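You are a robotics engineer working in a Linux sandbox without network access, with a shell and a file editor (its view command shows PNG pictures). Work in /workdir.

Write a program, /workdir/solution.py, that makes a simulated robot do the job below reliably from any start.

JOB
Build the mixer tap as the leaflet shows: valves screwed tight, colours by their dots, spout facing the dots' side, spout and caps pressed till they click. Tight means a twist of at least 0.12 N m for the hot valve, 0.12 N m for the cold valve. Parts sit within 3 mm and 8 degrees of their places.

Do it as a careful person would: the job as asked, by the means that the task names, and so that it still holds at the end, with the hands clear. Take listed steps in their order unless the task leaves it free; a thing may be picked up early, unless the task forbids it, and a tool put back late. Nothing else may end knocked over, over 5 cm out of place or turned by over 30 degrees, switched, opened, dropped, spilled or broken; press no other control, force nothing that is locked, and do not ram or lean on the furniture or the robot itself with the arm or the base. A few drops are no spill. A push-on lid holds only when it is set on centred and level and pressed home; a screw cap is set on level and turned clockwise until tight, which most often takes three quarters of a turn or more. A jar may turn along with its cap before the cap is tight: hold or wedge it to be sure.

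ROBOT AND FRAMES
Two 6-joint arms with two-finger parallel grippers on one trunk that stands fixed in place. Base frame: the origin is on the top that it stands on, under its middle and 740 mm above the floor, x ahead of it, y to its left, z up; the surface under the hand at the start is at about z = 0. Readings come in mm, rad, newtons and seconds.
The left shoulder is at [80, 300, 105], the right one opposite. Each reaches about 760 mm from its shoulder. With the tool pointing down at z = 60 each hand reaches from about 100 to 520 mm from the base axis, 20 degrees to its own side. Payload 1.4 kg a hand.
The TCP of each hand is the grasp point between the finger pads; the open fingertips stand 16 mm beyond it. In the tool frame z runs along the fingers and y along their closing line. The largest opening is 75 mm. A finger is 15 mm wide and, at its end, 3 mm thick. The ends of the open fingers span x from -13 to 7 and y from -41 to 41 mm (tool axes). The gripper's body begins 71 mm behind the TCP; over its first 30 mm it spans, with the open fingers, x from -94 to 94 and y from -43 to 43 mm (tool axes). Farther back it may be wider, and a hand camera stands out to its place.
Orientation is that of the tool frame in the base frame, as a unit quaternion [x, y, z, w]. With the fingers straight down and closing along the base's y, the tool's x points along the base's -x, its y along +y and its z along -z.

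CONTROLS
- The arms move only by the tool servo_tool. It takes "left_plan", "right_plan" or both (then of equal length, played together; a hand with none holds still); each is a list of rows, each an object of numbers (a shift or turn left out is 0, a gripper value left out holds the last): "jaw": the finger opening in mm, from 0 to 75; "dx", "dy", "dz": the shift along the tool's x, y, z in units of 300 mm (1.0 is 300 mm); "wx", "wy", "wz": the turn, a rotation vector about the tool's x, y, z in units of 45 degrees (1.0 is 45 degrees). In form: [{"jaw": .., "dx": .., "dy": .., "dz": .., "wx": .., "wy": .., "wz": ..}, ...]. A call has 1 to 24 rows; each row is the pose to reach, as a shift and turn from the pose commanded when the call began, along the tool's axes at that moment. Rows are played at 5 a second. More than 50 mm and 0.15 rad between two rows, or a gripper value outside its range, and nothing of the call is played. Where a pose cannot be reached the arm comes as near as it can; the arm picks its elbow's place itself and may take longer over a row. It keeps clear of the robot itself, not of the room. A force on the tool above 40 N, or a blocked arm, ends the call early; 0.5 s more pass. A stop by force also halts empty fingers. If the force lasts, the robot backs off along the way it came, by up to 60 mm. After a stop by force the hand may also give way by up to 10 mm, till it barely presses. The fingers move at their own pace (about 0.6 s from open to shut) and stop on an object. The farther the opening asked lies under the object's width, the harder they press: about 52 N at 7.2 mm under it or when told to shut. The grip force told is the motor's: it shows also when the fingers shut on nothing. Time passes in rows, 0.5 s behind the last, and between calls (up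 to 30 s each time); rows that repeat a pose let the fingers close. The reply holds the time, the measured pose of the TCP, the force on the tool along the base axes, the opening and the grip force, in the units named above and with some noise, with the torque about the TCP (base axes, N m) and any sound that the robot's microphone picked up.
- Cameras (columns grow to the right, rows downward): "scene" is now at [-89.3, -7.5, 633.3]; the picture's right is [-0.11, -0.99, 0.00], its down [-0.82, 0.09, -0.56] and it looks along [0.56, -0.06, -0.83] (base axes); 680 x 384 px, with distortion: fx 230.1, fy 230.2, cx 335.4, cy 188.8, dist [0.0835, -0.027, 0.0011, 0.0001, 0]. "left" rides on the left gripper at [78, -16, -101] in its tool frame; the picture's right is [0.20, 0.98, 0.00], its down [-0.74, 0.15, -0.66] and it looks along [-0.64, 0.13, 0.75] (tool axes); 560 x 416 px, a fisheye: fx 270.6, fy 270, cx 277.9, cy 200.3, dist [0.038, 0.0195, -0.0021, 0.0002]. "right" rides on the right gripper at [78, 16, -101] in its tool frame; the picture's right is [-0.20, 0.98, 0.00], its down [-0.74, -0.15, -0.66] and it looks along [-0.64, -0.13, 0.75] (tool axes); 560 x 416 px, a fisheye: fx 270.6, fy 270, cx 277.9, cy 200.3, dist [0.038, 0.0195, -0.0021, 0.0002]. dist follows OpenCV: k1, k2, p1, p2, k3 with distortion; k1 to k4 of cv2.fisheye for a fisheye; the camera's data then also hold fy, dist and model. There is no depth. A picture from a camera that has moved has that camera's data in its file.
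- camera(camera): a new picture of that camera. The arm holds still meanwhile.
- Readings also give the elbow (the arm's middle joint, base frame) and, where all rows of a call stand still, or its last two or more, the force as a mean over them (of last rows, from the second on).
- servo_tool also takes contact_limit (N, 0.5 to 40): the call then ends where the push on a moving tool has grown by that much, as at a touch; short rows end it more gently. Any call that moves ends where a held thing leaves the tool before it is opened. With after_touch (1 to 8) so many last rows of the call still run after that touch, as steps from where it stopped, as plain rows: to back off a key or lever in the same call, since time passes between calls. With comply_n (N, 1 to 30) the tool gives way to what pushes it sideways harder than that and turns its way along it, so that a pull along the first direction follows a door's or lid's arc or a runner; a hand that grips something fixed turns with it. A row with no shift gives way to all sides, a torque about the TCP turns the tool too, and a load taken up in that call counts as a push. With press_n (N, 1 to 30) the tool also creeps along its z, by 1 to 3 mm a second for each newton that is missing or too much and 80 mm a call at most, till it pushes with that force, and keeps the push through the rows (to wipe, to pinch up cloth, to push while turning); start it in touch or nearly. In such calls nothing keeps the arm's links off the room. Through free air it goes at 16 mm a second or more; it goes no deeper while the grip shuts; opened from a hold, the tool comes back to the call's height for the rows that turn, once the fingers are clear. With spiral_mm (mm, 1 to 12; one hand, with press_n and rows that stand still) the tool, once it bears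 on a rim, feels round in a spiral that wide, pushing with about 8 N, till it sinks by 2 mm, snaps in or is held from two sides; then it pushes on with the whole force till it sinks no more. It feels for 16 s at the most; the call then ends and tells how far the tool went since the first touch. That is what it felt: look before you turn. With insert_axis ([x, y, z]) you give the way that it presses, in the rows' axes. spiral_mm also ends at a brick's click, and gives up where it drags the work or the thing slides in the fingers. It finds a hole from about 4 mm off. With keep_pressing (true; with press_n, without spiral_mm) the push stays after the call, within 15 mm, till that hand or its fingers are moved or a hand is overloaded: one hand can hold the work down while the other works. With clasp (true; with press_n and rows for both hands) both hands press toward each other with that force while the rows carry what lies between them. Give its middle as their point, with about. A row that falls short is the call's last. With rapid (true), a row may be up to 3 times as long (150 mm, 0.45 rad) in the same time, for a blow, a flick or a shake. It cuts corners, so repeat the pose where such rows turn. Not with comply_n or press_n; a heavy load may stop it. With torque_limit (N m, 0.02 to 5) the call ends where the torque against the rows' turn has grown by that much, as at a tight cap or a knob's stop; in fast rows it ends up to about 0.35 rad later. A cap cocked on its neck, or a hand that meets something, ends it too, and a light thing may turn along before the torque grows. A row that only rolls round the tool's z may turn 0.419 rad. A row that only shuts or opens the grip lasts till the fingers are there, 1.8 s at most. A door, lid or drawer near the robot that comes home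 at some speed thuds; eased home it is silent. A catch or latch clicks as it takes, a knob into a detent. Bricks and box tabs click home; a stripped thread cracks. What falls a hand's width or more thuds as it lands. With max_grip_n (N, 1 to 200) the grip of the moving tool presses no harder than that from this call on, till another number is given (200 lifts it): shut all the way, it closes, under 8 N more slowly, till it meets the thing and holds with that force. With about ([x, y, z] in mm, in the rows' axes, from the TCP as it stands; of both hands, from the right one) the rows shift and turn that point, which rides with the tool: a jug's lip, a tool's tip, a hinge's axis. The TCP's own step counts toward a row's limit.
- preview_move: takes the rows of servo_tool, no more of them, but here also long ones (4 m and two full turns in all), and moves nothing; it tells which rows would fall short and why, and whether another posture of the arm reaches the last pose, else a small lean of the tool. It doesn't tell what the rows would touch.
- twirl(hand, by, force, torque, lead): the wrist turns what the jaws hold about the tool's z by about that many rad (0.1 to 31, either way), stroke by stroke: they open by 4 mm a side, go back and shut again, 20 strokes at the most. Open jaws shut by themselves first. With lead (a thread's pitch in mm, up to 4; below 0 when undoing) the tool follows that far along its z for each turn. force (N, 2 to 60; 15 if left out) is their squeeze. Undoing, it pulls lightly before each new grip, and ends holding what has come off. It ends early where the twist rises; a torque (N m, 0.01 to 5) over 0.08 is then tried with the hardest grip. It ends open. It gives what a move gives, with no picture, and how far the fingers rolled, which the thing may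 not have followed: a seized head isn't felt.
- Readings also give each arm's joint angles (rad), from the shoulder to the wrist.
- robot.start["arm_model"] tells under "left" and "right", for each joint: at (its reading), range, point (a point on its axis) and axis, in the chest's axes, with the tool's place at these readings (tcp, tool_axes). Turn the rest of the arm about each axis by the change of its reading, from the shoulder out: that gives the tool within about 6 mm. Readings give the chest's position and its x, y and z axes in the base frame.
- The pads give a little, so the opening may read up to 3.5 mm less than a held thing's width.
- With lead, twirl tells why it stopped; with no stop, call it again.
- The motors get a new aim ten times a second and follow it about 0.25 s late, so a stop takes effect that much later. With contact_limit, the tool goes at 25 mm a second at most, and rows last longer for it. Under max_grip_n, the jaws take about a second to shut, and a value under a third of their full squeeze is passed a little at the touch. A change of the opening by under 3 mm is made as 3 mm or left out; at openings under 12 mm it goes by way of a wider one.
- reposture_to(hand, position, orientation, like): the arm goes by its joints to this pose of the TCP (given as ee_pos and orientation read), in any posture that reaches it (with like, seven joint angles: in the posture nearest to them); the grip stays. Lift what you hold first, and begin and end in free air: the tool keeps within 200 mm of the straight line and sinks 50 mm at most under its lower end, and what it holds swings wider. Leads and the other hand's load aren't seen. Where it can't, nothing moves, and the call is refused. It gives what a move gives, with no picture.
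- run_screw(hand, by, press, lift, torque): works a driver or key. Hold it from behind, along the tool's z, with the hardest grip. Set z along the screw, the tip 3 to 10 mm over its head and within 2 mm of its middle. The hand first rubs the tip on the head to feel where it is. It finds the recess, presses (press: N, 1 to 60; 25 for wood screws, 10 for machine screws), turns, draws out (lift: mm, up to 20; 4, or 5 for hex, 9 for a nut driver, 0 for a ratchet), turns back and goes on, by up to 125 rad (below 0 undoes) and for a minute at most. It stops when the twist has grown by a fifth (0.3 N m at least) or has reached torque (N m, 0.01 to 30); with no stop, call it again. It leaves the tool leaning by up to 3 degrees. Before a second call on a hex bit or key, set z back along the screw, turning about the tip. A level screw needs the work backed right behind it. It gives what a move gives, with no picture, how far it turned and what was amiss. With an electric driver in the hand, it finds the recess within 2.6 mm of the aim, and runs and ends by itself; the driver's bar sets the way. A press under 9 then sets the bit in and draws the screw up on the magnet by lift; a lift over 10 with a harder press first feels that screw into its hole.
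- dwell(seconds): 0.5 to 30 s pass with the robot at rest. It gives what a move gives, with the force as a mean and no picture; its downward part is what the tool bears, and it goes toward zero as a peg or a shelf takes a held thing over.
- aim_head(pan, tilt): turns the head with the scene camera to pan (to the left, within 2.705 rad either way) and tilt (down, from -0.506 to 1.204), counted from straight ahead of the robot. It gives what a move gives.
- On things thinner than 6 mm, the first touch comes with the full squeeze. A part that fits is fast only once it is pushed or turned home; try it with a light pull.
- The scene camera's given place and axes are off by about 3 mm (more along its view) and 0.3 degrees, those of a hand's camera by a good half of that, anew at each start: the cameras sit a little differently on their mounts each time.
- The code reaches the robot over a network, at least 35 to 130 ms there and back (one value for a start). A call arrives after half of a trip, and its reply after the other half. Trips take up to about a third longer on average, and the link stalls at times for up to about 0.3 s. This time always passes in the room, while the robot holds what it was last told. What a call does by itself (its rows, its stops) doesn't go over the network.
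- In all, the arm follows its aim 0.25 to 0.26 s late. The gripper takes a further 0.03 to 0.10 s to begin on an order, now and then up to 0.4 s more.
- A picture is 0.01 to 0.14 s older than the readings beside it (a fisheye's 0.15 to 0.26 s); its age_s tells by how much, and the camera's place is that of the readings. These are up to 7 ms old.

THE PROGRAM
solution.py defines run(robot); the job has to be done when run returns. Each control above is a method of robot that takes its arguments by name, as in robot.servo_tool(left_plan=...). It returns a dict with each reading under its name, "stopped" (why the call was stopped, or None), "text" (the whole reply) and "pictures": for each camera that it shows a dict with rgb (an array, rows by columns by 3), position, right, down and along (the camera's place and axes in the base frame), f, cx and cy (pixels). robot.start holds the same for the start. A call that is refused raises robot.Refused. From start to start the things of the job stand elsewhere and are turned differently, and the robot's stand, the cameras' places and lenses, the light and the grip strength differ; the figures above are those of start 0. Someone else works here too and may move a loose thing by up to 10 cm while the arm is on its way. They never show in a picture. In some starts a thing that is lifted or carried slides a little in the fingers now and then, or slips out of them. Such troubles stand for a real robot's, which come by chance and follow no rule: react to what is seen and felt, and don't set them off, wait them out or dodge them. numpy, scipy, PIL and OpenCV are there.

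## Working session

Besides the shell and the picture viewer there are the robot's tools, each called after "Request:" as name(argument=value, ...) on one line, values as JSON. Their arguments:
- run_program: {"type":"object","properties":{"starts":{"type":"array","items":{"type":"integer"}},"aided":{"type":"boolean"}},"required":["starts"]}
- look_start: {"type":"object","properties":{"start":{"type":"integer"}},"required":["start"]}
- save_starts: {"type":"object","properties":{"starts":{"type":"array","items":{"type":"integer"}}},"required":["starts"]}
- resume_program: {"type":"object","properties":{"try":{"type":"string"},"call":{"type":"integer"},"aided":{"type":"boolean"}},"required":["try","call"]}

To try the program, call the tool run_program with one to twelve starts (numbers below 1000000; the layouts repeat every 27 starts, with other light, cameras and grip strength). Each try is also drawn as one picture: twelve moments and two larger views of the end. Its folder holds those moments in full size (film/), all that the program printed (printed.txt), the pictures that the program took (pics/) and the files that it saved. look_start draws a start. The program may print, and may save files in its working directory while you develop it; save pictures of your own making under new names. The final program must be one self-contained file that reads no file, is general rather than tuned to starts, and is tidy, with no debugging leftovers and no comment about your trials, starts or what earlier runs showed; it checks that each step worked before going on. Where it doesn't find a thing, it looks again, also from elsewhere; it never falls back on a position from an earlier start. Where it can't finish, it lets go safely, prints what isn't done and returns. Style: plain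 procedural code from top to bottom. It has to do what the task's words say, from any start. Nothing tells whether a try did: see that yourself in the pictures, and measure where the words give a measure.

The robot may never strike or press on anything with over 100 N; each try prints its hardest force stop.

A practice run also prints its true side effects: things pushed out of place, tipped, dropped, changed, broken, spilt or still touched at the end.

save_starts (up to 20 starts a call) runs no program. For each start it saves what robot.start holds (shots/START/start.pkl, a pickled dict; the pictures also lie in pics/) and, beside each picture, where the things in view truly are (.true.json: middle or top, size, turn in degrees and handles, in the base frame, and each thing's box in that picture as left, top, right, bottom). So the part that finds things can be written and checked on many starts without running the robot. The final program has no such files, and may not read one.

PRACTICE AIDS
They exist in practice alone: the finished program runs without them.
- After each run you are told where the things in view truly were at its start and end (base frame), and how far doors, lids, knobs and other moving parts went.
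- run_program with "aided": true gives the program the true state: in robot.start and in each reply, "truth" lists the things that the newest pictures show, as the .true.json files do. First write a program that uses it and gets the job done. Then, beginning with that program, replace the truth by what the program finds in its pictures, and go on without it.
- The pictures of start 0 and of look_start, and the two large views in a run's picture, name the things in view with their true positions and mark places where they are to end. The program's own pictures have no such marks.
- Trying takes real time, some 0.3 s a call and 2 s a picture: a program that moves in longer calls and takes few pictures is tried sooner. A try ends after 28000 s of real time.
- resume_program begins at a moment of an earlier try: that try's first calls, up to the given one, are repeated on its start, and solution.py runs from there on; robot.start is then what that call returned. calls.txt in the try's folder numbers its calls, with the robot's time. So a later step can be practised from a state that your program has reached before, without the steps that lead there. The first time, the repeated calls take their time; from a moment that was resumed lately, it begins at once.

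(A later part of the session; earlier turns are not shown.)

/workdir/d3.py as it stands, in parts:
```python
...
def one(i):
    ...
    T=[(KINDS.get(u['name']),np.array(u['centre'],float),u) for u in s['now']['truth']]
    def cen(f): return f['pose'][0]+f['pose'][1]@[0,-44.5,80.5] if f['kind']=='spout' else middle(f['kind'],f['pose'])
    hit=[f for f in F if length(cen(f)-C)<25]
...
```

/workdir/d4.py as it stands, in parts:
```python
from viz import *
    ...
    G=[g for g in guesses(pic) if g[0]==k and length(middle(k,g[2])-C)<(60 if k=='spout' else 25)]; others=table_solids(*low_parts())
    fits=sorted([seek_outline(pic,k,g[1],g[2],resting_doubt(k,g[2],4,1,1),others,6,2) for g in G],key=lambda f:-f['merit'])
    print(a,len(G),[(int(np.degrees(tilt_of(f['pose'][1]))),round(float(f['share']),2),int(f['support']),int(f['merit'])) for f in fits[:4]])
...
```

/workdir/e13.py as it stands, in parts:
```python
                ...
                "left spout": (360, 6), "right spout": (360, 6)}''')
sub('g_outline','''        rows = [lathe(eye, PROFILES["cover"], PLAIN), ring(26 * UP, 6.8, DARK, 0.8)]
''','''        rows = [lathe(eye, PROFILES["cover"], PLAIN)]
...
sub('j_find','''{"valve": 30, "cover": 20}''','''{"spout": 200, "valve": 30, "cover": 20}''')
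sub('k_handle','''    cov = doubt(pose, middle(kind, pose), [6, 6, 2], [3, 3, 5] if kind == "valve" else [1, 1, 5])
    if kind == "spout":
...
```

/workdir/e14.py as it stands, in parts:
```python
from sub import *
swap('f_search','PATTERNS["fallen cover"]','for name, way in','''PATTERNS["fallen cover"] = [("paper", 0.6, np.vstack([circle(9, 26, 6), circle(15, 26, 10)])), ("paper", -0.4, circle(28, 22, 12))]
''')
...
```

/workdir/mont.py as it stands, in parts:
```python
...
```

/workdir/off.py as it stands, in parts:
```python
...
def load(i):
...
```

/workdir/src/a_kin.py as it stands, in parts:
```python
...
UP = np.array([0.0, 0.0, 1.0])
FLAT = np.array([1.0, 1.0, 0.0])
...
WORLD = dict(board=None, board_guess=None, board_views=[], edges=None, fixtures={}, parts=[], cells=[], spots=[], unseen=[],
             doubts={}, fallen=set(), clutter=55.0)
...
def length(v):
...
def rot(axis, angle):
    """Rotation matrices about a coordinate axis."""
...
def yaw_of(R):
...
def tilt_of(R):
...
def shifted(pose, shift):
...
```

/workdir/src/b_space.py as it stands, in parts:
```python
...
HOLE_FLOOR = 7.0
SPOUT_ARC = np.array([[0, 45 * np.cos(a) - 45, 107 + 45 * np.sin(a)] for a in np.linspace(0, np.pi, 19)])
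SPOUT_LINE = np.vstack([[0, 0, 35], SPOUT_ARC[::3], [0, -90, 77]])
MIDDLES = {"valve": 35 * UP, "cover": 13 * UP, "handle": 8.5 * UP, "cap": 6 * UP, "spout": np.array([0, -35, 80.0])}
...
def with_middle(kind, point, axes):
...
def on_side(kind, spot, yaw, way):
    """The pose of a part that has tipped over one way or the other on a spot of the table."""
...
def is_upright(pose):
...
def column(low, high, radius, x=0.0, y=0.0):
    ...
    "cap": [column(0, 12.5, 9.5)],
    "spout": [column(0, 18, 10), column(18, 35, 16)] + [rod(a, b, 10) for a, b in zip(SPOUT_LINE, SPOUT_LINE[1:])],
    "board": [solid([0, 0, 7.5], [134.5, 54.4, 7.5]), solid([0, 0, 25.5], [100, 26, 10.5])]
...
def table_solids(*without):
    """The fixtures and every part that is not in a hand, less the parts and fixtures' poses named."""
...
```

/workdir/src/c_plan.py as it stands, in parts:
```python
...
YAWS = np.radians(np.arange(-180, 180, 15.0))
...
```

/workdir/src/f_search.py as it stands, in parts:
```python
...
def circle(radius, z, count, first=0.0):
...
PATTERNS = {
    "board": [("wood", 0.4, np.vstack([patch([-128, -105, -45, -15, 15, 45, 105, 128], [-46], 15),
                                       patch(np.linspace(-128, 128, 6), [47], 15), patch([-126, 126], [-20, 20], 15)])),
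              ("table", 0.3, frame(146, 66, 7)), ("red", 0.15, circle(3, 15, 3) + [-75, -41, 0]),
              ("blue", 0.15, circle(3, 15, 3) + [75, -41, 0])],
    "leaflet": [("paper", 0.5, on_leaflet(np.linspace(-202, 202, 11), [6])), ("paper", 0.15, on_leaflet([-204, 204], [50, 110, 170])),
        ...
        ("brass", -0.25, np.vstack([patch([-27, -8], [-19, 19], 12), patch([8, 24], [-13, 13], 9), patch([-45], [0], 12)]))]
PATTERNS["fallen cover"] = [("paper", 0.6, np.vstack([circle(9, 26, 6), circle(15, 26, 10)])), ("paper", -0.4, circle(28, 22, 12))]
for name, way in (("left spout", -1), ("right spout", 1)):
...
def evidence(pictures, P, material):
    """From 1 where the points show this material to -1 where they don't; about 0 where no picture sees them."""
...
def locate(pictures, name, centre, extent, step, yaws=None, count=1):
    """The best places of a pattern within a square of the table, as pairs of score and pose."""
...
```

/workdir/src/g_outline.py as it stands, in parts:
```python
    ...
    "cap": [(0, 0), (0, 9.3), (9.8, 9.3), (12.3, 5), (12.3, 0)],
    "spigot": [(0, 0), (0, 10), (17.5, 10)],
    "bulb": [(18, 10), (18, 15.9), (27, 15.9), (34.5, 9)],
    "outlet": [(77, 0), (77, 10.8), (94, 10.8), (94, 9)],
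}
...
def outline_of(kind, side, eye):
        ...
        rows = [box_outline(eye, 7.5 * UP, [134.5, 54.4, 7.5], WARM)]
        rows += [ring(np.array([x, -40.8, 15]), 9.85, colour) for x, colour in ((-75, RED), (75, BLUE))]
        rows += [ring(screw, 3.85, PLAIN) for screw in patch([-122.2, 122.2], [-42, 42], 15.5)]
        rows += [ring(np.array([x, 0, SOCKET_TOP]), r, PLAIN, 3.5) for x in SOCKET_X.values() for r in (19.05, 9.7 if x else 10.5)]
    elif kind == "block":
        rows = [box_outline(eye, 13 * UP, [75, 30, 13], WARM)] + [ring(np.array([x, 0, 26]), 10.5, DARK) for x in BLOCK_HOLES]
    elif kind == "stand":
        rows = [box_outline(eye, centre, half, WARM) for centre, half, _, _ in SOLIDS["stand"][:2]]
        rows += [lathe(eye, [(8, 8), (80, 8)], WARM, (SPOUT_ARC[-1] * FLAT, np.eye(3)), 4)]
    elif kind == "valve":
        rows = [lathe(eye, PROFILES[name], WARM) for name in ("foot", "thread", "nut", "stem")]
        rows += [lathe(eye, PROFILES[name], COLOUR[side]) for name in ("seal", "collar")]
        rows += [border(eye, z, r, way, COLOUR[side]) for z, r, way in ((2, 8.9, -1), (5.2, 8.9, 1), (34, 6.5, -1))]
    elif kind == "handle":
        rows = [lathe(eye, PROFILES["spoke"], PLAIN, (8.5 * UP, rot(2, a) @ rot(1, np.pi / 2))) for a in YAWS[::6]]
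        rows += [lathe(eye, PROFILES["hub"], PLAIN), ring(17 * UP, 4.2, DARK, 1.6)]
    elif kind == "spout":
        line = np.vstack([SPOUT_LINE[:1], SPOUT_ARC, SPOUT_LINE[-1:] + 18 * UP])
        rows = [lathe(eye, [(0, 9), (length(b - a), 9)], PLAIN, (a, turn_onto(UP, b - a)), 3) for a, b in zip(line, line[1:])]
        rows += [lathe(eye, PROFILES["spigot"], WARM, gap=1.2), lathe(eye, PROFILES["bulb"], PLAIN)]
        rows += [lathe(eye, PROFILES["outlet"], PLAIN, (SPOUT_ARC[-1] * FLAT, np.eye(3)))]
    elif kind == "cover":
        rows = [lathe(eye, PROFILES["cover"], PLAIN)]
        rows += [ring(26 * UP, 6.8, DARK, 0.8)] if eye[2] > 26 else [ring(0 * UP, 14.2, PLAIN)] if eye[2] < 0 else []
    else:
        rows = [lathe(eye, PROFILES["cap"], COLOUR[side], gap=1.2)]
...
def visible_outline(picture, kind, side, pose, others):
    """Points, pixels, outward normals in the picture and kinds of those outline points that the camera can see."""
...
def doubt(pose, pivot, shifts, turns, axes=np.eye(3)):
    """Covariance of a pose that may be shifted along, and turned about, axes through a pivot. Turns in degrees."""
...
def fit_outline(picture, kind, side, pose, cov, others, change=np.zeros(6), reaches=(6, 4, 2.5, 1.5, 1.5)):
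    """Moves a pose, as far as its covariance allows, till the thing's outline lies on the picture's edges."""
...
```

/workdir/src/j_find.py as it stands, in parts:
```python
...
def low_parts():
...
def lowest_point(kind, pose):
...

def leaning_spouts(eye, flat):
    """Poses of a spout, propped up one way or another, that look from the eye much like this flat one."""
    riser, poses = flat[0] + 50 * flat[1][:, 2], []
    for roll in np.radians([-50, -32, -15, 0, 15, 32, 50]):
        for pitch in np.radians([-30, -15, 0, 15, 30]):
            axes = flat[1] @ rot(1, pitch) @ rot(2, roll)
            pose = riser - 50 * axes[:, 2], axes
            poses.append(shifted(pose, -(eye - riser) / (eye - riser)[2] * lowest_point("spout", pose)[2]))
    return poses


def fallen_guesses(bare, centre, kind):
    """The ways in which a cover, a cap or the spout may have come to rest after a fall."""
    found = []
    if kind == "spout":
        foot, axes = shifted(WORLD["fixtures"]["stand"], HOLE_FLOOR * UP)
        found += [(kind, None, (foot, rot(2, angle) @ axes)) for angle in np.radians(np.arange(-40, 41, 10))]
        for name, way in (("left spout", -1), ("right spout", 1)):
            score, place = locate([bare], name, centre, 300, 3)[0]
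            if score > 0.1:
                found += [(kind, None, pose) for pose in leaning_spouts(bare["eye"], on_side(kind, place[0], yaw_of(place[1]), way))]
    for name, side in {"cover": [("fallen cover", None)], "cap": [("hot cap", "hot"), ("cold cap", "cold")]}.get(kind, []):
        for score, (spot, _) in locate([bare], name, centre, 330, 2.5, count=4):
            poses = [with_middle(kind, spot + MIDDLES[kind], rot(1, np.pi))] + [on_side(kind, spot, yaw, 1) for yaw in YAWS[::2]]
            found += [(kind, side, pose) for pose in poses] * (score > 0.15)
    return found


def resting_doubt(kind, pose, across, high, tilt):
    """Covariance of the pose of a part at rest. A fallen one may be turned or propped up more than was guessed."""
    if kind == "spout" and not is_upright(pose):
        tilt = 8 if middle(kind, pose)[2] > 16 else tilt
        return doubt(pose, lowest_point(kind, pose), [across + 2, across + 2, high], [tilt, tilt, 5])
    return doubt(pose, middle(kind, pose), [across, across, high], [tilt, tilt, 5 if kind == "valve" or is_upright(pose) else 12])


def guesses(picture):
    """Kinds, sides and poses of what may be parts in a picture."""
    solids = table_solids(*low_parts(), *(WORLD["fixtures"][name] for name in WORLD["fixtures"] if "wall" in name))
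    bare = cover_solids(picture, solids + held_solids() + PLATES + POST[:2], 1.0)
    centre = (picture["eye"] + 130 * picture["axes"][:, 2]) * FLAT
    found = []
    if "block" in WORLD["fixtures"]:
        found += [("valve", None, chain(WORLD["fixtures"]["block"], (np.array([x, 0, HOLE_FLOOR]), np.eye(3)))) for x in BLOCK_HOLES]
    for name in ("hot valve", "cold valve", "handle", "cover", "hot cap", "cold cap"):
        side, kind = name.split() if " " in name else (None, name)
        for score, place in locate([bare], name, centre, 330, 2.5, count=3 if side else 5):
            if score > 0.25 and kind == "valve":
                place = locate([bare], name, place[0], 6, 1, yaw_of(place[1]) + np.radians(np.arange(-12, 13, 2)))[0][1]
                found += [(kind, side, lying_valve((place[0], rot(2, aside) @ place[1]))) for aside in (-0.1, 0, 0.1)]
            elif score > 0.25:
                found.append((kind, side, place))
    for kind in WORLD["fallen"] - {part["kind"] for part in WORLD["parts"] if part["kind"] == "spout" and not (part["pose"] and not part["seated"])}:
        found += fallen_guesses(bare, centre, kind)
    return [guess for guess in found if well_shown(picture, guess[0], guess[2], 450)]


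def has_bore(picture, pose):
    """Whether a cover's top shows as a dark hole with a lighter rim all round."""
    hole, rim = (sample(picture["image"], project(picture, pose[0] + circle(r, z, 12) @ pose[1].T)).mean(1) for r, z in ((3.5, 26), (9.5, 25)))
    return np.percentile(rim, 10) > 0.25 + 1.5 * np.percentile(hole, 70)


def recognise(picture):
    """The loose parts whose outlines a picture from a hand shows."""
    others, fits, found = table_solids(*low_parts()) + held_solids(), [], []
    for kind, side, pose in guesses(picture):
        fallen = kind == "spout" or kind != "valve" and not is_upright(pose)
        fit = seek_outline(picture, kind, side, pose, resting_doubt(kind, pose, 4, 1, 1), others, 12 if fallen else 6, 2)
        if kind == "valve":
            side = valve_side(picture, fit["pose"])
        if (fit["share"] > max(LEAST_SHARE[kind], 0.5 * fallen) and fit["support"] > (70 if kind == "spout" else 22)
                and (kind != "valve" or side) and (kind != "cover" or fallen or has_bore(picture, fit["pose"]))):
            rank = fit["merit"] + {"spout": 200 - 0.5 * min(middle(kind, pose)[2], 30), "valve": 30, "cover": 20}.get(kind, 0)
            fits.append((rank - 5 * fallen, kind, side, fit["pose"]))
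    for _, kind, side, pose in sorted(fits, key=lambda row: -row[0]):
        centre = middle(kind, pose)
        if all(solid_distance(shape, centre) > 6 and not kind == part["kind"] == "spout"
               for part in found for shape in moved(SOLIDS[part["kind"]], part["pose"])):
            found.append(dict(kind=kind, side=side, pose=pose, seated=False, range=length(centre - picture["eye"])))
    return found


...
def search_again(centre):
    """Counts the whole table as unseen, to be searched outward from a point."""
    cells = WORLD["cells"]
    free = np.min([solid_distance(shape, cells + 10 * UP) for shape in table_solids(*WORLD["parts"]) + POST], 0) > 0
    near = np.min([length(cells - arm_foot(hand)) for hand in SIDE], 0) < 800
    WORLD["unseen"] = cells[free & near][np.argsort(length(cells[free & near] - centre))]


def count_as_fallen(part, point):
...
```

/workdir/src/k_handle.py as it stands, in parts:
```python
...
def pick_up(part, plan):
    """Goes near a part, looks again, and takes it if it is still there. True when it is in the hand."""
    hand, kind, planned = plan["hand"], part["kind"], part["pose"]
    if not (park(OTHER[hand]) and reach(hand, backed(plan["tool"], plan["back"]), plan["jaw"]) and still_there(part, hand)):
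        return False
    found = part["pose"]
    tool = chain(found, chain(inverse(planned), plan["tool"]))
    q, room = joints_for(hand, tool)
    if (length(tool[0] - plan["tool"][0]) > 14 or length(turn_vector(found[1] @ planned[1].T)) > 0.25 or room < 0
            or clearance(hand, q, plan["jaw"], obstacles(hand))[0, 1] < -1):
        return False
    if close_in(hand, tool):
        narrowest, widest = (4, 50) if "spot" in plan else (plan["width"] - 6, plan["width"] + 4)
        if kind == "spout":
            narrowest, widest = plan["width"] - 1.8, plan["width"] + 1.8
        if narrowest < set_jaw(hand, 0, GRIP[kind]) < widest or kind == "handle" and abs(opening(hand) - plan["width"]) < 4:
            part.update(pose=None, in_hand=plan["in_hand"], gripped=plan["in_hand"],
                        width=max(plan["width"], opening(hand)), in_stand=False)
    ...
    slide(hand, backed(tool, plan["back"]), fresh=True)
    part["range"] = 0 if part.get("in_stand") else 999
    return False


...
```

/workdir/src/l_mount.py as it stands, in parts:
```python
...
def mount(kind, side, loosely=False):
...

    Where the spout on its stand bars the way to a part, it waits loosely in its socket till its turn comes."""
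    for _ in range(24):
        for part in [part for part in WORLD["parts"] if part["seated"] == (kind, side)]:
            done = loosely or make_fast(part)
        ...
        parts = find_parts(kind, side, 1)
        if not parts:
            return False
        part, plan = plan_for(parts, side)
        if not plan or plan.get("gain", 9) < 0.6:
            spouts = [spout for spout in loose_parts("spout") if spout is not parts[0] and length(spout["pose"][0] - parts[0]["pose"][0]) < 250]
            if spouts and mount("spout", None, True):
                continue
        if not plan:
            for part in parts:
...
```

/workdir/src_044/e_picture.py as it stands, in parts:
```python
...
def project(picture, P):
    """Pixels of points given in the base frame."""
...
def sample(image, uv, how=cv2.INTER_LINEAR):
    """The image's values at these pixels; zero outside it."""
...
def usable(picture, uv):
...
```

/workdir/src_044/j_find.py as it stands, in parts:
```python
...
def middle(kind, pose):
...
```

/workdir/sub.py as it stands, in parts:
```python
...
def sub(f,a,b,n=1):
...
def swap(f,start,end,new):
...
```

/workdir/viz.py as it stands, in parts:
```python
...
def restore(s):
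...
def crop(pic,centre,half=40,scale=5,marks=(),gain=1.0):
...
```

```bash
cd /workdir; python3 - <<'E'
from sub import *
sub('b_space',"[[0, 45 * np.cos(a) - 45, 107 + 45 * np.sin(a)] for","[[0, 45.5 * (np.cos(a) - 1), 106.4 + 45.5 * np.sin(a)] for")
sub('b_space',"[0, -90, 77]])","[0, -91, 81.5]])")
sub('b_space',"[column(0, 18, 10), column(18, 35, 16)]","[column(0, 19.5, 10), column(19.5, 36, 16)]")
sub('g_outline','''"spigot": [(0, 0), (0, 10), (17.5, 10)],
    "bulb": [(18, 10), (18, 15.9), (27, 15.9), (34.5, 9)],
    "outlet": [(77, 0), (77, 10.8), (94, 10.8), (94, 9)],''','''"spigot": [(0, 0), (0, 10), (19.2, 10)],
    "bulb": [(19.7, 10), (19.7, 15.9), (28.5, 15.9), (36, 9)],
    "outlet": [(81.5, 0), (81.5, 10.8), (95.5, 10.8), (95.5, 9)],''')
sub('g_outline',"SPOUT_LINE[-1:] + 18 * UP","SPOUT_LINE[-1:] + 14 * UP")
sub('g_outline',"(SPOUT_ARC[-1] * FLAT, np.eye(3)), 4)]","(np.array([0, -90, 0]), np.eye(3)), 4)]")
swap('j_find','def leaning_spouts','def guesses','''def leaning_spouts(eye, flat):
    """Poses of a spout, propped up one way or another, that look from the eye much like this flat one."""
    riser, poses = flat[0] + 50 * flat[1][:, 2], []
    for roll in np.radians([-45, -22, 0, 22, 45]):
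        for pitch in np.radians([-20, 0, 20]):
            axes = flat[1] @ rot(1, pitch) @ rot(2, roll)
            pose = riser - 50 * axes[:, 2], axes
            poses.append(shifted(pose, -(eye - riser) / (eye - riser)[2] * lowest_point("spout", pose)[2]))
    return poses


def fallen_guesses(bare, centre, kind):
    """The ways in which a cover, a cap or the spout may have come to rest after a fall."""
    found = []
    if kind == "spout":
        foot, axes = shifted(WORLD["fixtures"]["stand"], HOLE_FLOOR * UP)
        found += [(kind, None, (foot, rot(2, angle) @ axes)) for angle in np.radians(np.arange(-40, 41, 10))]
        for name, way in (("left spout", -1), ("right spout", 1)):
            score, place = locate([bare], name, centre, 300, 3)[0]
            if score > 0.1:
                found += [(kind, None, pose) for pose in leaning_spouts(bare["eye"], on_side(kind, place[0], yaw_of(place[1]), way))]
    for name, side in {"cover": [("fallen cover", None)], "cap": [("hot cap", "hot"), ("cold cap", "cold")]}.get(kind, []):
        for score, (spot, _) in locate([bare], name, centre, 330, 2.5, count=4):
            poses = [with_middle(kind, spot + MIDDLES[kind], rot(1, np.pi))] + [on_side(kind, spot, yaw, 1) for yaw in YAWS[::2]]
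            found += [(kind, side, pose) for pose in poses] * (score > 0.15)
    return found


def resting_doubt(kind, pose, across, high, tilt):
    """Covariance of the pose of a part at rest. A fallen one may be turned or propped up more than was guessed."""
    if kind == "spout" and not is_upright(pose):
        tilt = 10 if middle(kind, pose)[2] > 16 else tilt
        return doubt(pose, middle(kind, pose), [across + 3, across + 3, high + 5], [tilt, tilt, 5])
    return doubt(pose, middle(kind, pose), [across, across, high], [tilt, tilt, 5 if kind == "valve" or is_upright(pose) else 12])


''')
E
cat sub.py; sed -i 's/\[0,-44.5,80.5\]/[0,-43,80.5]/' d3.py off.py; sed -i 's/max(LEAST_SHARE\[kind\], 0.5 \* fallen)/max(LEAST_SHARE[kind], 0.45 * fallen)/' src/j_find.py; python3 d3.py spout
```

```text
def _p(f): return '/workdir/src/'+f+('' if f.endswith('.py') else '.py')
def sub(f,a,b,n=1):
    s=open(_p(f)).read(); assert a in s,(f,a); open(_p(f),'w').write(s.replace(a,b) if n==0 else s.replace(a,b,n))
def swap(f,start,end,new):
    s=open(_p(f)).read(); a=s.index(start); b=s.index(end,a+1) if end else len(s); open(_p(f),'w').write(s[:a]+new+s[b:])
spout93 14:96 r296 4s [spout e5 t93 y13/-177] 
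spout93 14:99 r224 3s [] [(spout, 92)]
spout93 14:102 r236 4s [spout e7 t92 y12/-177] 
spout93 14:105 r211 4s [spout e2 t93 y13/-177] 
spout93 15:108 r262 5s [] 
spout93 15:110 r187 4s [spout e6 t93 y55/66] 
spout93 15:113 r193 4s [spout e2 t92 y55/66] 
spout93 15:115 r203 4s [spout e4 t92 y55/66] 
spout89 17:93 r202 1s [] 
spout89 17:95 r201 5s [] 
spout89 17:97 r219 2s [] 
spout89 17:99 r211 3s [] 
spout93 5:177 r296 1s [] 
spout93 5:179 r196 4s [] [(cover, 0)]
spout93 5:181 r178 3s [spout e5 t92 y-27/141] 
spout93 5:183 r215 4s [spout e6 t92 y-28/141] 
spout93 7:88 r258 1s [] 
spout93 7:90 r192 3s [spout e5 t91 y126/136] 
spout93 7:94 r218 4s [spout e9 t92 y125/136] 
spout93 7:97 r209 3s [] 
spout93 9:139 r234 5s [spout e5 t93 y103/114] 
spout93 9:141 r167 3s [] 
spout93 9:143 r178 3s [spout e3 t92 y103/114] 
spout93 9:145 r219 3s [spout e3 t92 y104/114] 
```

```bash
cd /workdir; sed -i 's/others,6,2) for g in G/others,12,2) for g in G/' d4.py; python3 d4.py 14:99 15:108 5:179 7:97 9:141 17:97
```

```text
14:99 14 [(92, 0.45, 90, 19), (92, 0.41, 89, 11), (69, 0.4, 77, 9), (71, 0.4, 76, 9)]
15:108 14 [(93, 0.37, 97, 4), (87, 0.35, 93, -1), (91, 0.34, 92, -1), (77, 0.32, 87, -7)]
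5:179 28 [(92, 0.43, 80, 14), (116, 0.38, 62, 5), (77, 0.38, 57, 4), (83, 0.35, 64, 0)]
7:97 14 [(93, 0.4, 101, 10), (89, 0.38, 95, 7), (89, 0.36, 87, 2), (72, 0.32, 77, -6)]
9:141 22 [(93, 0.39, 64, 6), (112, 0.31, 51, -7), (93, 0.29, 47, -9), (79, 0.27, 42, -12)]
17:97 15 [(96, 0.45, 116, 24), (93, 0.43, 116, 21), (96, 0.43, 113, 20), (92, 0.44, 116, 19)]
```

View /workdir/v/a.png

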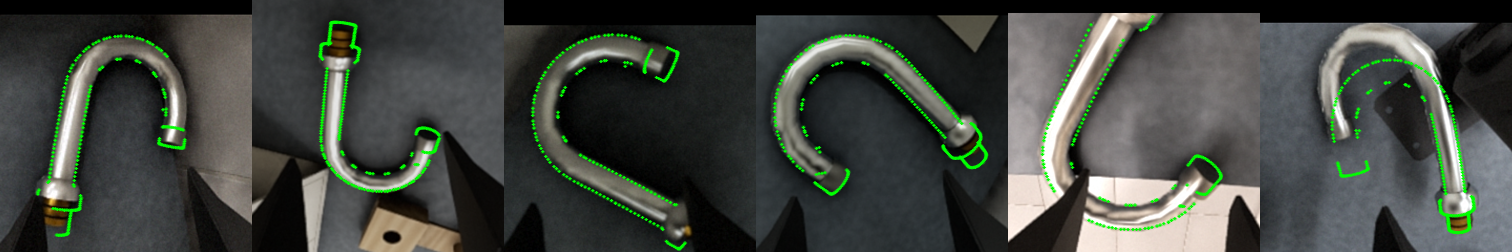

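```bash
cd /workdir; python3 - <<'E'
from sub import *
sub('j_find','''    riser, poses = flat[0] + 50 * flat[1][:, 2], []
''','''    riser = flat[0] + 50 * flat[1][:, 2]
    poses = [shifted(flat, share * (riser - eye)) for share in (-0.03, 0.03, 0.06)]
''')
sub('j_find','"""Poses of a spout, propped up one way or another, that look from the eye much like this flat one."""','"""Poses of a spout, nearer, farther or propped up, that look from the eye much like this flat one."""')
E
python3 d3.py spout
```

```text
spout93 14:96 r296 4s [spout e12 t92 y15/-177] 
spout93 14:99 r224 3s [spout e9 t93 y14/-177] 
spout93 14:102 r236 4s [spout e10 t92 y13/-177] 
spout93 14:105 r211 4s [spout e11 t92 y12/-177] 
spout93 15:108 r262 6s [] 
spout93 15:110 r187 4s [spout e5 t97 y55/66] 
spout93 15:113 r193 4s [spout e6 t93 y55/66] 
spout93 15:115 r203 5s [spout e9 t93 y55/66] 
spout89 17:93 r202 1s [] [(spout, 98)]
spout89 17:95 r201 5s [] 
spout89 17:97 r219 2s [] [(spout, 96)]
spout89 17:99 r211 3s [] 
spout93 5:177 r296 1s [] 
spout93 5:179 r196 5s [spout e7 t92 y-27/141] [(cover, 0)]
spout93 5:181 r178 3s [spout e5 t89 y-27/141] 
spout93 5:183 r215 5s [spout e9 t91 y-27/141] 
spout93 7:88 r258 1s [] 
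spout93 7:90 r192 3s [spout e9 t92 y125/136] 
spout93 7:94 r218 5s [spout e10 t93 y125/136] 
spout93 7:97 r209 3s [] 
spout93 9:139 r234 5s [spout e4 t93 y103/114] 
spout93 9:141 r167 4s [spout e21 t93 y105/114] [(spout, 93)]
spout93 9:143 r178 2s [spout e4 t91 y103/114] 
spout93 9:145 r219 3s [spout e3 t92 y104/114] 
```

```bash
cd /workdir; python3 - <<'E'
from sub import *
sub('b_space',"[[0, 45.5 * (np.cos(a) - 1), 106.4 + 45.5 * np.sin(a)] for","[[0, 45 * np.cos(a) - 45, 105.2 + 45 * np.sin(a)] for")
sub('b_space',"[0, -91, 81.5]])","[0, -90, 80.6]])")
sub('g_outline','''"spigot": [(0, 0), (0, 10), (19.2, 10)],
    "bulb": [(19.7, 10), (19.7, 15.9), (28.5, 15.9), (36, 9)],
    "outlet": [(81.5, 0), (81.5, 10.8), (95.5, 10.8), (95.5, 9)],''','''"spigot": [(0, 0), (0, 10), (19, 10)],
    "bulb": [(19.4, 10), (19.4, 15.9), (28.2, 15.9), (35.5, 9)],
    "outlet": [(80.6, 0), (80.6, 10.8), (94.5, 10.8), (94.5, 9)],''')
sub('g_outline',"(np.array([0, -90, 0]), np.eye(3)), 4)]","(SPOUT_ARC[-1] * FLAT, np.eye(3)), 4)]")
sub('j_find',"high + 5]","high + 3]")
sub('j_find',"(-0.03, 0.03, 0.06)","(-0.02, 0.025, 0.05)")
E
python3 d3.py spout | cut -d' ' -f2,5- | tr '\n' ';'; echo; python3 d3.py cap cover
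```

```text
14:96 [spout e10 t92 y15/-177] ;14:99 [spout e7 t93 y14/-177] ;14:102 [spout e8 t92 y13/-177] ;14:105 [spout e6 t93 y14/-177] ;15:108 [] ;15:110 [spout e12 t93 y55/66] ;15:113 [spout e4 t93 y55/66] ;15:115 [spout e7 t93 y55/66] ;17:93 [] [(spout, 99)];17:95 [] ;17:97 [spout e10 t77 y157/-110] ;17:99 [] ;5:177 [] ;5:179 [spout e6 t92 y-26/141] [(cover, 0)];5:181 [spout e3 t91 y-27/141] ;5:183 [spout e8 t92 y-27/141] ;7:88 [] ;7:90 [spout e7 t92 y125/136] ;7:94 [spout e8 t92 y125/136] ;7:97 [] ;9:139 [spout e6 t93 y103/114] ;9:141 [] ;9:143 [spout e5 t92 y104/114] ;9:145 [spout e5 t92 y104/114] ;
cover180 14:129 r256 0s [cover e10 t0 y86/63] [(cover, 0)]
cover180 14:131 r174 1s [] 
cover180 14:133 r200 2s [cover e4 t179 y-89/63] 
cover180 14:135 r235 2s [cover e1 t179 y124/63] 
cover180 14:155 r301 0s [] 
cover90 15:140 r185 2s [] 
cover90 15:142 r158 2s [] 
cover90 15:144 r201 3s [] 
cover90 15:178 r173 1s [] 
cover90 15:180 r188 1s [] 
cover90 15:182 r209 2s [cover e2 t90 y126/-135] 
cover90 15:208 r286 1s [] 
cover180 17:121 r235 1s [cover e3 t179 y-107/-55] [(cover, 90)]
cover180 17:124 r166 3s [cover e2 t179 y103/-55] 
cover180 17:126 r162 1s [cover e3 t179 y-143/-55] 
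cover180 17:128 r203 2s [] 
cover180 17:152 r247 2s [] 
cover180 17:157 r316 1s [] 
cap90 17:272 r239 1s [] 
cap90 17:274 r221 1s [cap e2 t89 y-54/-144] 
cover180 17:276 r199 3s [] 
cap90 17:276 r206 1s [cap e2 t89 y-54/-144] 
cover180 17:278 r216 1s [cover e2 t179 y168/110] 
cap90 17:278 r219 1s [] 
cover180 5:208 r243 1s [cover e1 t179 y-177/-70] 
cover180 5:211 r188 1s [cover e2 t179 y136/-70] 
cover180 5:213 r205 1s [cover e2 t179 y-117/-70] 
cover180 5:215 r215 1s [cover e2 t179 y167/-70] 
cover180 5:263 r292 2s [cover e3 t179 y-179/-70] [(cover, 89)]
cover180 5:265 r221 2s [] 
```

```bash
cd /workdir; python3 d4.py 14:129 14:131 15:140 15:142 15:144 15:178 15:180 17:128 17:152 17:276 5:265 17:121
```

```text
14:129 1 [(0, 0.42, 63, 10)]
14:131 1 [(0, 0.24, 35, -17)]
15:140 0 []
15:142 0 []
15:144 1 [(0, 0.24, 34, -16)]
15:178 0 []
15:180 0 []
17:128 1 [(0, 0.32, 46, -4)]
17:152 0 []
17:276 1 [(0, 0.33, 49, -2)]
5:265 0 []
17:121 13 [(179, 0.71, 89, 45), (89, 0.48, 56, 15), (89, 0.5, 52, 15), (89, 0.46, 66, 12)]
```

View /workdir/v/a.png

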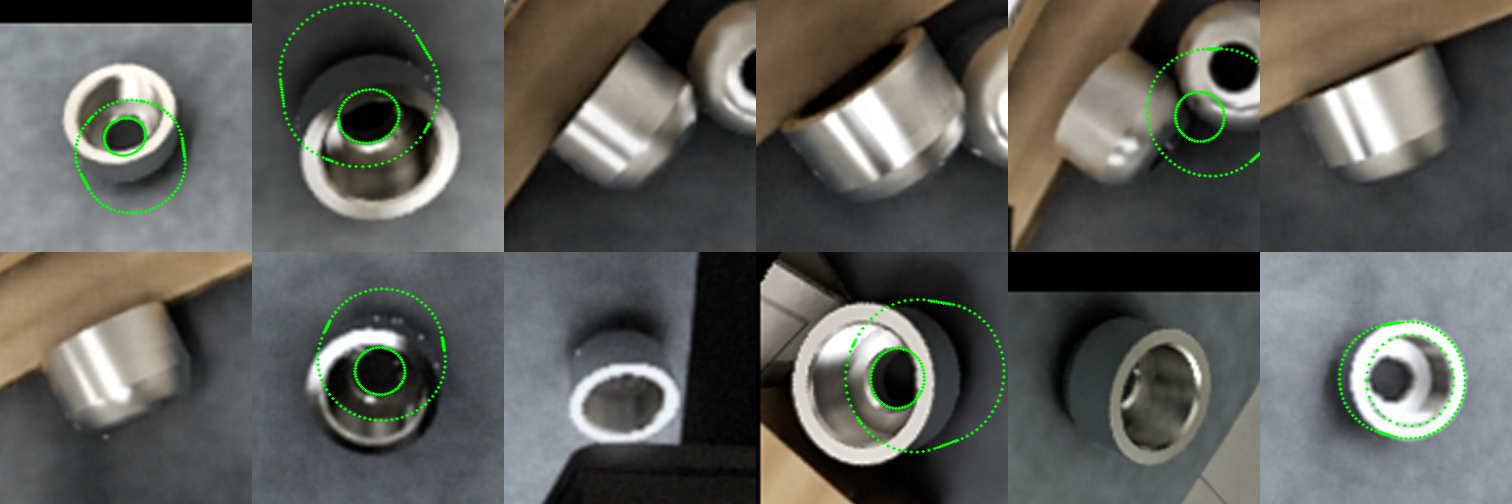

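```bash
cd /workdir; grep -n "def develop" -A48 src/e_picture.py
```

```text
113:def develop(camera, data):
114-    """A picture with the table's colour turned to (1, 1, 1), and the robot masked out or listed as solids in the way."""
115-    given = np.array(data["position"], float), turn(turn_vector(np.array([data["right"], data["down"], data["along"]]).T))
116-    picture = dict(data, camera=camera, eye=given[0], axes=given[1], solids=[])
117-    rgb = data["rgb"].astype(np.float32)
118-    picture["open"] = np.zeros(rgb.shape[:2], np.uint8)
119-    picture["open"][2:-2, 2:-2] = 1
120-    if camera in SIDE:
121-        rows, columns = np.indices(rgb.shape[:2])
122-        picture["open"][np.hypot(columns - data["cx"], rows - data["cy"]) > 292] = 0
123-        picture["q"] = joints(camera)
124-        if ARM[camera]["held"]:
125-            picture["solids"] = moved(hand_solids(camera), tool_pose(camera))
126-        else:
127-            cover_tool(picture, camera, chain(given, inverse(ARM[camera]["mount"])), 1.5, 21)
128-        place_camera(picture)
129-    for hand in set(SIDE) - {camera}:
130-        if ARM[hand]["held"]:
131-            picture["solids"] += arm_solids(hand, joints(hand))
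132-            continue
133-        tool, arm = arm_balls(hand, joints(hand))
134-        links = np.c_[np.vstack([arm_foot(hand) + 30 * UP, arm]), np.r_[45, ARM_RADII]]
135-        for i in range(len(links) - 1):
136-            cover_up(picture, links[i:i + 2])
137-        cover_tool(picture, hand, tool, 10, 99)
138-    image = cv2.GaussianBlur(rgb / table_colour(picture, rgb), (0, 0), 0.7)
139-    total = image.sum(2) + 0.35
140-    warm, red = (image[..., 0] - image[..., 2]) / total, (image[..., 0] - image[..., 1]) / total
141-    picture.update(image=image, warm=warm, red=red)
142-    picture["stuff"] = stuff_maps(picture, image.mean(2), warm, red)
143-    return picture
144-
145-
146-def photograph(camera):
147-    return develop(camera, call("camera", camera=camera)["pictures"][camera])
148-
149-
150-def note_mounts(start):
151-    for hand in SIDE:
152-        data = start["pictures"][hand]
153-        axes = turn(turn_vector(np.array([data["right"], data["down"], data["along"]]).T))
154-        ARM[hand]["mount"] = np.array([77.7, -16.1 * SIDE[hand], -101.0]), read_pose(hand)[1].T @ axes
155-
156-
```

```bash
cd /workdir; grep -n "def stuff_maps" -A18 src/e_picture.py; python3 - <<'E'
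from sub import *
sub('f_search','''PATTERNS["fallen cover"] = [("paper", 0.6, np.vstack([circle(9, 26, 6), circle(15, 26, 10)])), ("paper", -0.4, circle(28, 22, 12))]''',
'''PATTERNS["cover on its side"] = [("metal", 0.7, np.vstack([circle(5, 22, 5), circle(11, 20, 8)])), ("metal", -0.3, circle(30, 18, 12))]
PATTERNS["cover upside down"] = [("metal", 0.6, circle(16.2, 26, 16)), ("metal", -0.4, circle(22, 26, 16))]''')
swap('j_find','''    for name, side in {"cover": [("fallen cover"''','    return found','''    for name in {"cover": ["cover on its side", "cover upside down"], "cap": ["hot cap", "cold cap"]}.get(kind, []):
        side = name.split()[0] if kind == "cap" else None
        for score, (spot, _) in locate([bare], name, centre, 330, 2.5, count=4):
            poses = [with_middle(kind, spot + MIDDLES[kind], rot(1, np.pi))] * ("side" not in name)
            poses += [on_side(kind, spot, yaw, 1) for yaw in YAWS[::2]] * ("down" not in name)
            found += [(kind, side, pose) for pose in poses] * (score > 0.15)
''')
E
python3 d3.py cap cover
```

```text
82:def stuff_maps(picture, level, warm, red):
83-    """How much each pixel looks like each material, from 0 to 1. Brightness counts against the table nearby."""
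84-    small, spread = level[::4, ::4], picture["f"] * 12 / max(picture["eye"][2], 150)
85-    grey = (np.abs(cv2.blur(warm, (5, 5))) < 0.03)[::4, ::4] & (picture["open"][::4, ::4] > 0)
86-    shade = np.ones_like(small)
87-    for low, high in ((0.5, 1.8), (0.7, 1.35), (0.8, 1.2)):
88-        weight = (grey & (small > low * shade) & (small < high * shade)).astype(np.float32)
89-        shade = (cv2.GaussianBlur(weight * small, (0, 0), spread) + 0.004 * shade) / (cv2.GaussianBlur(weight, (0, 0), spread) + 0.004)
90-    bright = level / cv2.resize(shade, level.shape[::-1])
91-    light, dark, plain = ramp(bright, 1.12, 1.35), ramp(bright, 0.5, 0.3), ramp(np.abs(warm), 0.13, 0.08)
92-    ruddy = ramp(red - 0.55 * warm, 0.02, 0.1) * ramp(red, 0.12, 0.25)
93-    return dict(table=ramp(np.abs(warm), 0.07, 0.035) * (1 - light) * (1 - dark), metal=np.maximum(light, 0.6 * dark) * plain,
94-                dark=dark, paper=ramp(bright, 1.2, 1.5) * plain, wood=ramp(warm, 0.06, 0.11) * ramp(warm, 0.3, 0.22), red=ruddy,
95-                brass=ramp(warm, 0.12, 0.24) * (1 - ruddy), blue=ramp(warm, -0.04, -0.13))
96-
97-
98-def table_colour(picture, rgb):
99-    """The colour of the bare table: the largest cool and evenly tinted share of what lies in its plane."""
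100-    P = np.stack(np.meshgrid(np.arange(-50, 800, 11.0), np.arange(-700, 700, 11.0), 0), -1).reshape(-1, 3)
cover180 14:129 r256 0s [cover e10 t0 y86/63] [(cover, 0)]
cover180 14:131 r174 3s [] 
cover180 14:133 r200 3s [cover e9 t90 y58/63] [(cover, 90)]
cover180 14:135 r235 3s [cover e7 t89 y-7/63] [(cover, 89)]
cover180 14:155 r301 3s [] [(cover, 89)]
cover90 15:140 r185 2s [] 
cover90 15:142 r158 2s [] 
cover90 15:144 r201 4s [] 
cover90 15:178 r173 2s [cover e2 t90 y132/-135] 
cover90 15:180 r188 2s [cover e4 t90 y136/-135] 
cover90 15:182 r209 3s [cover e2 t90 y127/-135] 
cover90 15:208 r286 1s [] 
cover180 17:121 r235 2s [cover e9 t89 y-127/-55] [(cover, 89), (cover, 89)]
cover180 17:124 r166 3s [] 
cover180 17:126 r162 3s [cover e8 t90 y23/-55] [(cover, 90)]
cover180 17:128 r203 3s [] 
cover180 17:152 r247 3s [] 
cover180 17:157 r316 3s [] 
cap90 17:272 r239 1s [] 
cap90 17:274 r221 1s [cap e2 t89 y-54/-144] 
cover180 17:276 r199 3s [] 
cap90 17:276 r206 1s [cap e2 t89 y-54/-144] 
cover180 17:278 r216 1s [] 
cap90 17:278 r219 1s [] 
cover180 5:208 r243 1s [cover e6 t90 y121/-70] [(cover, 90)]
cover180 5:211 r188 2s [cover e2 t0 y142/-70] [(cover, 0), (cover, 90)]
cover180 5:213 r205 2s [] 
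cover180 5:215 r215 2s [] 
cover180 5:263 r292 3s [cover e5 t90 y173/-70] [(cover, 89), (cover, 90)]
cover180 5:265 r221 3s [] 
```

```bash
cd /workdir; python3 - <<'E'
from sub import *
sub('f_search','''PATTERNS["cover on its side"] = [("metal", 0.7, np.vstack([circle(5, 22, 5), circle(11, 20, 8)])), ("metal", -0.3, circle(30, 18, 12))]
PATTERNS["cover upside down"] = [("metal", 0.6, circle(16.2, 26, 16)), ("metal", -0.4, circle(22, 26, 16))]''',
'''PATTERNS["lying cover"] = [("metal", 0.7, np.vstack([circle(5, 22, 5), circle(11, 20, 8)])), ("metal", -0.3, circle(30, 18, 12))]
PATTERNS["open cover"] = [("paper", 0.6, circle(16.2, 26, 16)), ("paper", -0.4, circle(22.5, 26, 16))]''')
swap('j_find','''    for name in {"cover": ["cover on its side"''','    return found','''    for name in {"cover": ["lying cover", "open cover"], "cap": ["hot cap", "cold cap"]}.get(kind, []):
        side = name.split()[0] if kind == "cap" else None
        for score, (spot, _) in locate([bare], name, centre, 330, 2, count=4):
            poses = [with_middle(kind, spot + MIDDLES[kind], rot(1, np.pi))]
            poses += [on_side(kind, spot, yaw, 1) for yaw in YAWS[::2]] * (name != "open cover")
            found += [(kind, side, pose) for pose in poses] * (score > 0.05)
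''')
E
python3 d3.py cap cover
```

```text
cover180 14:129 r256 1s [cover e1 t179 y24/63] 
cover180 14:131 r174 3s [cover e2 t179 y-130/63] 
cover180 14:133 r200 2s [cover e4 t179 y-96/63] 
cover180 14:135 r235 3s [cover e1 t179 y121/63] 
cover180 14:155 r301 2s [] [(cover, 89)]
cover90 15:140 r185 3s [] 
cover90 15:142 r158 2s [] 
cover90 15:144 r201 4s [] [(cover, 89)]
cover90 15:178 r173 3s [cover e2 t90 y132/-135] 
cover90 15:180 r188 2s [cover e4 t90 y136/-135] 
cover90 15:182 r209 3s [] 
cover90 15:208 r286 1s [] 
cover180 17:121 r235 2s [cover e3 t179 y-102/-55] [(cover, 89)]
cover180 17:124 r166 3s [cover e2 t179 y-22/-55] 
cover180 17:126 r162 3s [cover e3 t179 y-145/-55] 
cover180 17:128 r203 3s [] 
cover180 17:152 r247 3s [cover e4 t179 y-81/-55] 
cover180 17:157 r316 4s [] 
cap90 17:272 r239 1s [] 
cap90 17:274 r221 1s [cap e2 t89 y-54/-144] 
cover180 17:276 r199 4s [cover e2 t179 y-106/110] 
cap90 17:276 r206 1s [cap e2 t89 y-53/-144] 
cover180 17:278 r216 1s [cover e2 t179 y165/110] 
cap90 17:278 r219 1s [] 
cover180 5:208 r243 1s [cover e1 t179 y-172/-70] 
cover180 5:211 r188 2s [cover e2 t179 y134/-70] [(cover, 90)]
cover180 5:213 r205 3s [cover e2 t179 y-113/-70] [(cover, 89)]
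cover180 5:215 r215 3s [cover e2 t179 y168/-70] 
cover180 5:263 r292 3s [cover e3 t179 y177/-70] [(cover, 89), (cover, 89)]
cover180 5:265 r221 3s [] 
```

```bash
cd /workdir; cat > d9.py <<'E'
from viz import *
rows=pickle.load(open('flips.pkl','rb')); ims=[]
for a in sys.argv[1:]:
    r,c=a.split(':')
    k,tilt,run,c,t,s=[x for x in rows if x[2].endswith('start'+r) and x[3]==int(c)][0]
    pic=restore(s); WORLD['fallen']={k}; C=np.array(t['centre'],float); WORLD['fixtures'].pop('block 2',None)
    WORLD['parts']=[p for p in WORLD['parts'] if p['pose'] and length(middle(p['kind'],p['pose'])-C)>30]
    for f in recognise(pic):
        if f['kind']=='cover' and 1<tilt_of(f['pose'][1])<2:
            g=fit_outline(pic,'cover',None,f['pose'],doubt(f['pose'],f['pose'][0],.3,.3),table_solids(*low_parts()),reaches=(1.5,))
            c=middle('cover',f['pose']); P=c+np.vstack([circle(4,0,5),circle(9,0,8)])
            print(a,'err',int(length(c-C)),'share %.2f sup %d'%(g['share'],g['support']),'table %.2f'%evidence([pic],P,'table').mean(),'paper %.2f'%evidence([pic],P,'paper').mean(),'range',int(f['range']))
            ims.append(crop(pic,c,50,2.12,[(visible_outline(pic,'cover',None,f['pose'],[])[1],(0,255,0))]))
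while len(ims)%7: ims.append(ims[0]*0)
cv2.imwrite('v/a.png',np.vstack([np.hstack(ims[k:k+7]) for k in range(0,len(ims),7)]))
E
python3 d9.py 14:155 15:144 15:178 15:180 17:121 5:211 5:213 5:263
```

```text
14:155 err 482 share 0.85 sup 48 table -0.77 paper -0.84 range 379
15:144 err 286 share 0.47 sup 25 table -1.00 paper 1.00 range 394
15:178 err 1 share 0.60 sup 64 table -1.00 paper 1.00 range 174
15:180 err 3 share 0.57 sup 49 table -1.00 paper 0.97 range 189
17:121 err 206 share 0.59 sup 38 table -0.34 paper -0.34 range 267
5:211 err 292 share 0.48 sup 27 table -0.50 paper -0.68 range 344
5:213 err 276 share 0.53 sup 61 table -0.42 paper -1.00 range 329
5:263 err 368 share 0.61 sup 52 table -0.30 paper -0.20 range 327
5:263 err 152 share 0.50 sup 39 table -0.06 paper -0.27 range 246
```

View /workdir/v/a.png

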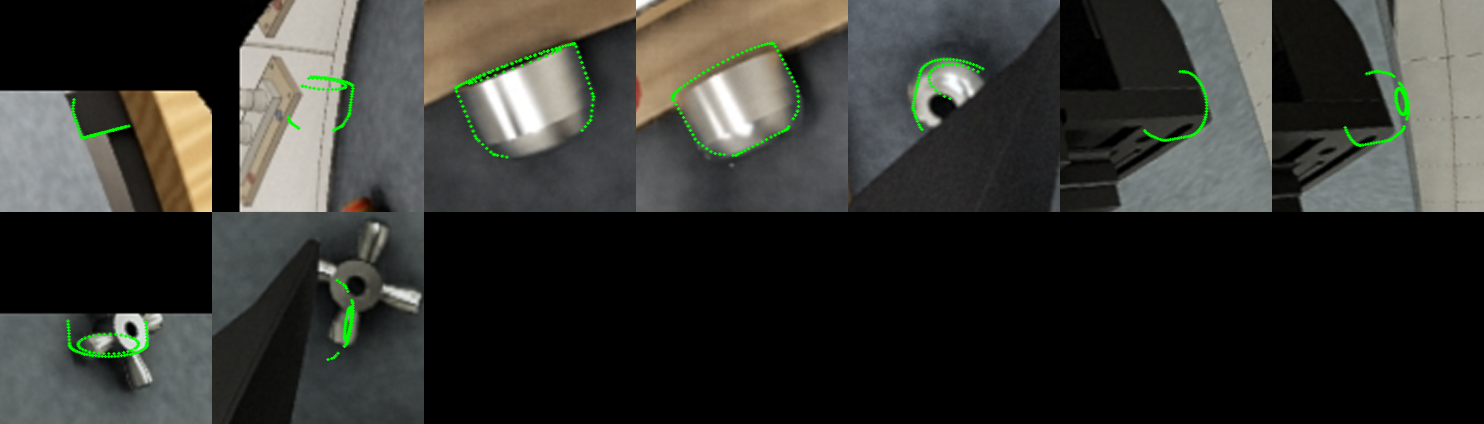

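```bash
cd /workdir; python3 - <<'E'
from sub import *
swap('j_find','def has_bore','def recognise','''def looks_like_cover(picture, pose):
    """Whether an upright cover's top shows as a dark hole in a lighter rim, or a fallen one shows whole and bright."""
    if not is_upright(pose):
        whole = usable(picture, project(picture, middle("cover", pose) + circle(19, 0, 12))).all()
        return whole and (pose[1][2, 2] < -0.5 or evidence([picture], middle("cover", pose) + circle(7, 0, 9), "paper").mean() > -0.2)
    hole, rim = (sample(picture["image"], project(picture, pose[0] + circle(r, z, 12) @ pose[1].T)).mean(1) for r, z in ((3.5, 26), (9.5, 25)))
    return np.percentile(rim, 10) > 0.25 + 1.5 * np.percentile(hole, 70)


''')
sub('j_find','(kind != "cover" or fallen or has_bore(picture, fit["pose"]))','(kind != "cover" or looks_like_cover(picture, fit["pose"]))')
sub('j_find','''    WORLD["unseen"] = cells[free & near][np.argsort(length(cells[free & near] - centre))]
''','''    WORLD["unseen"] = cells[free & near][np.argsort(length(cells[free & near] - centre))]
    WORLD["lost at"] = centre
''')
sub('l_mount','''    for _ in range(24):
        for part in [part for part in WORLD["parts"] if part["seated"] == (kind, side)]:''','''    searches = 0
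    for _ in range(28):
        for part in [part for part in WORLD["parts"] if part["seated"] == (kind, side)]:''')
sub('l_mount','''        if not parts:
            return False
        part, plan''','''        if not parts:
            searches += 1
            if searches > 3:
                return False
            WORLD["fallen"].add(kind)
            search_again(WORLD["lost at"])
            continue
        part, plan''')
sub('k_handle','''    part["range"] = 0 if part.get("in_stand") else 999
    return False''','''    part["range"] = 0 if part.get("in_stand") else 999
    return False''')
E
grep -n "WORLD = " -A3 src/*.py; grep -n "def view_options" -A32 src/i_calibrate.py; python3 d3.py cover | grep -c "(cover"
```

```text
src/a_kin.py:16:WORLD = dict(board=None, board_guess=None, board_views=[], edges=None, fixtures={}, parts=[], cells=[], spots=[], unseen=[],
src/a_kin.py-17-             doubts={}, fallen=set(), clutter=55.0)
src/a_kin.py-18-
src/a_kin.py-19-
6:def view_options(hand, target, near, far, *without, openness=3):
7-    """Joint readings from which the hand's camera sees a point past the fingers, each with a score."""
8-    count = 12000
9-    axes = turn(RANDOM.normal(0, 0.55, (count, 3)) * FLAT) @ tool_axes(RANDOM.uniform(-np.pi, np.pi, count), 0)
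10-    sight = RANDOM.uniform([-0.52, -0.45, 1], [-0.22, 0.45, 1], (count, 3))
11-    distance = RANDOM.uniform(near, far, count)
12-    eye = target - distance[:, None] * (axes @ unit(sight)[..., None])[..., 0]
13-    q, room = joints_for(hand, (eye - axes @ ARM[hand]["mount"][0], axes))
14-    score = 2 * unit(eye - target)[:, 2] - distance / 200 - np.abs(sight[:, 1]) - 5
15-    for barred in ARM[hand]["barred"]:
16-        room[length((q - barred) * LEVERS) < 45] = 0
17-    good = np.nonzero((room > 0.04) & (eye[:, 2] > 0.3 * distance))[0][:600]
18-    if len(good):
19-        margin, slack = (14, 0.02) if ARM[hand]["calibrated"] else (35, 0.08)
20-        gaps = clearance(hand, q[good], 75, obstacles(hand), slack=slack)
21-        score[good] += np.minimum(gaps[:, 1], 40) / 25
22-        good = good[(gaps > [margin + WORLD["clutter"], margin]).all(1)]
23-    blocking = obstacles(hand, *without) + POST + arm_mount(hand)[:1]
24-    spots = target + np.vstack([circle(10, 0, 6), np.zeros(3)])
25-    shown = np.mean([~hidden(eye[good], np.tile(spot, (len(good), 1)), blocking, 6) for spot in spots], 0)
26-    return q[good], score[good] + openness * shown
27-
28-
29-def solve_calibration():
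30-    """Fits the board's place and both arms' errors to all the views of the board so far."""
31-    views, guess = WORLD["board_views"], WORLD["board_guess"]
32-
33-    def unpack(x):
34-        fixes = {}
35-        for hand, values in zip(SIDE, (x[3:18], x[18:])):
36-            fixes[hand] = fix = values * FIX_SPREAD
37-            fix[6:9] -= forward(hand, HOME + fix[:6])[0][0] - forward(hand, HOME)[0][0]
38-        return (guess[0] + 5 * x[:3] * FLAT, rot(2, 0.02 * x[2]) @ guess[1]), fixes
2
```

```bash
cd /workdir; sed -i 's/WORLD\["lost at"\]/WORLD["search_centre"]/' src/*.py; sed -i 's/doubts={}, fallen=set(), clutter=55.0)/search_centre=None, doubts={}, fallen=set(), clutter=55.0)/' src/a_kin.py; ./mk.sh; cp -r src src_050
```

```text
(no output)
```

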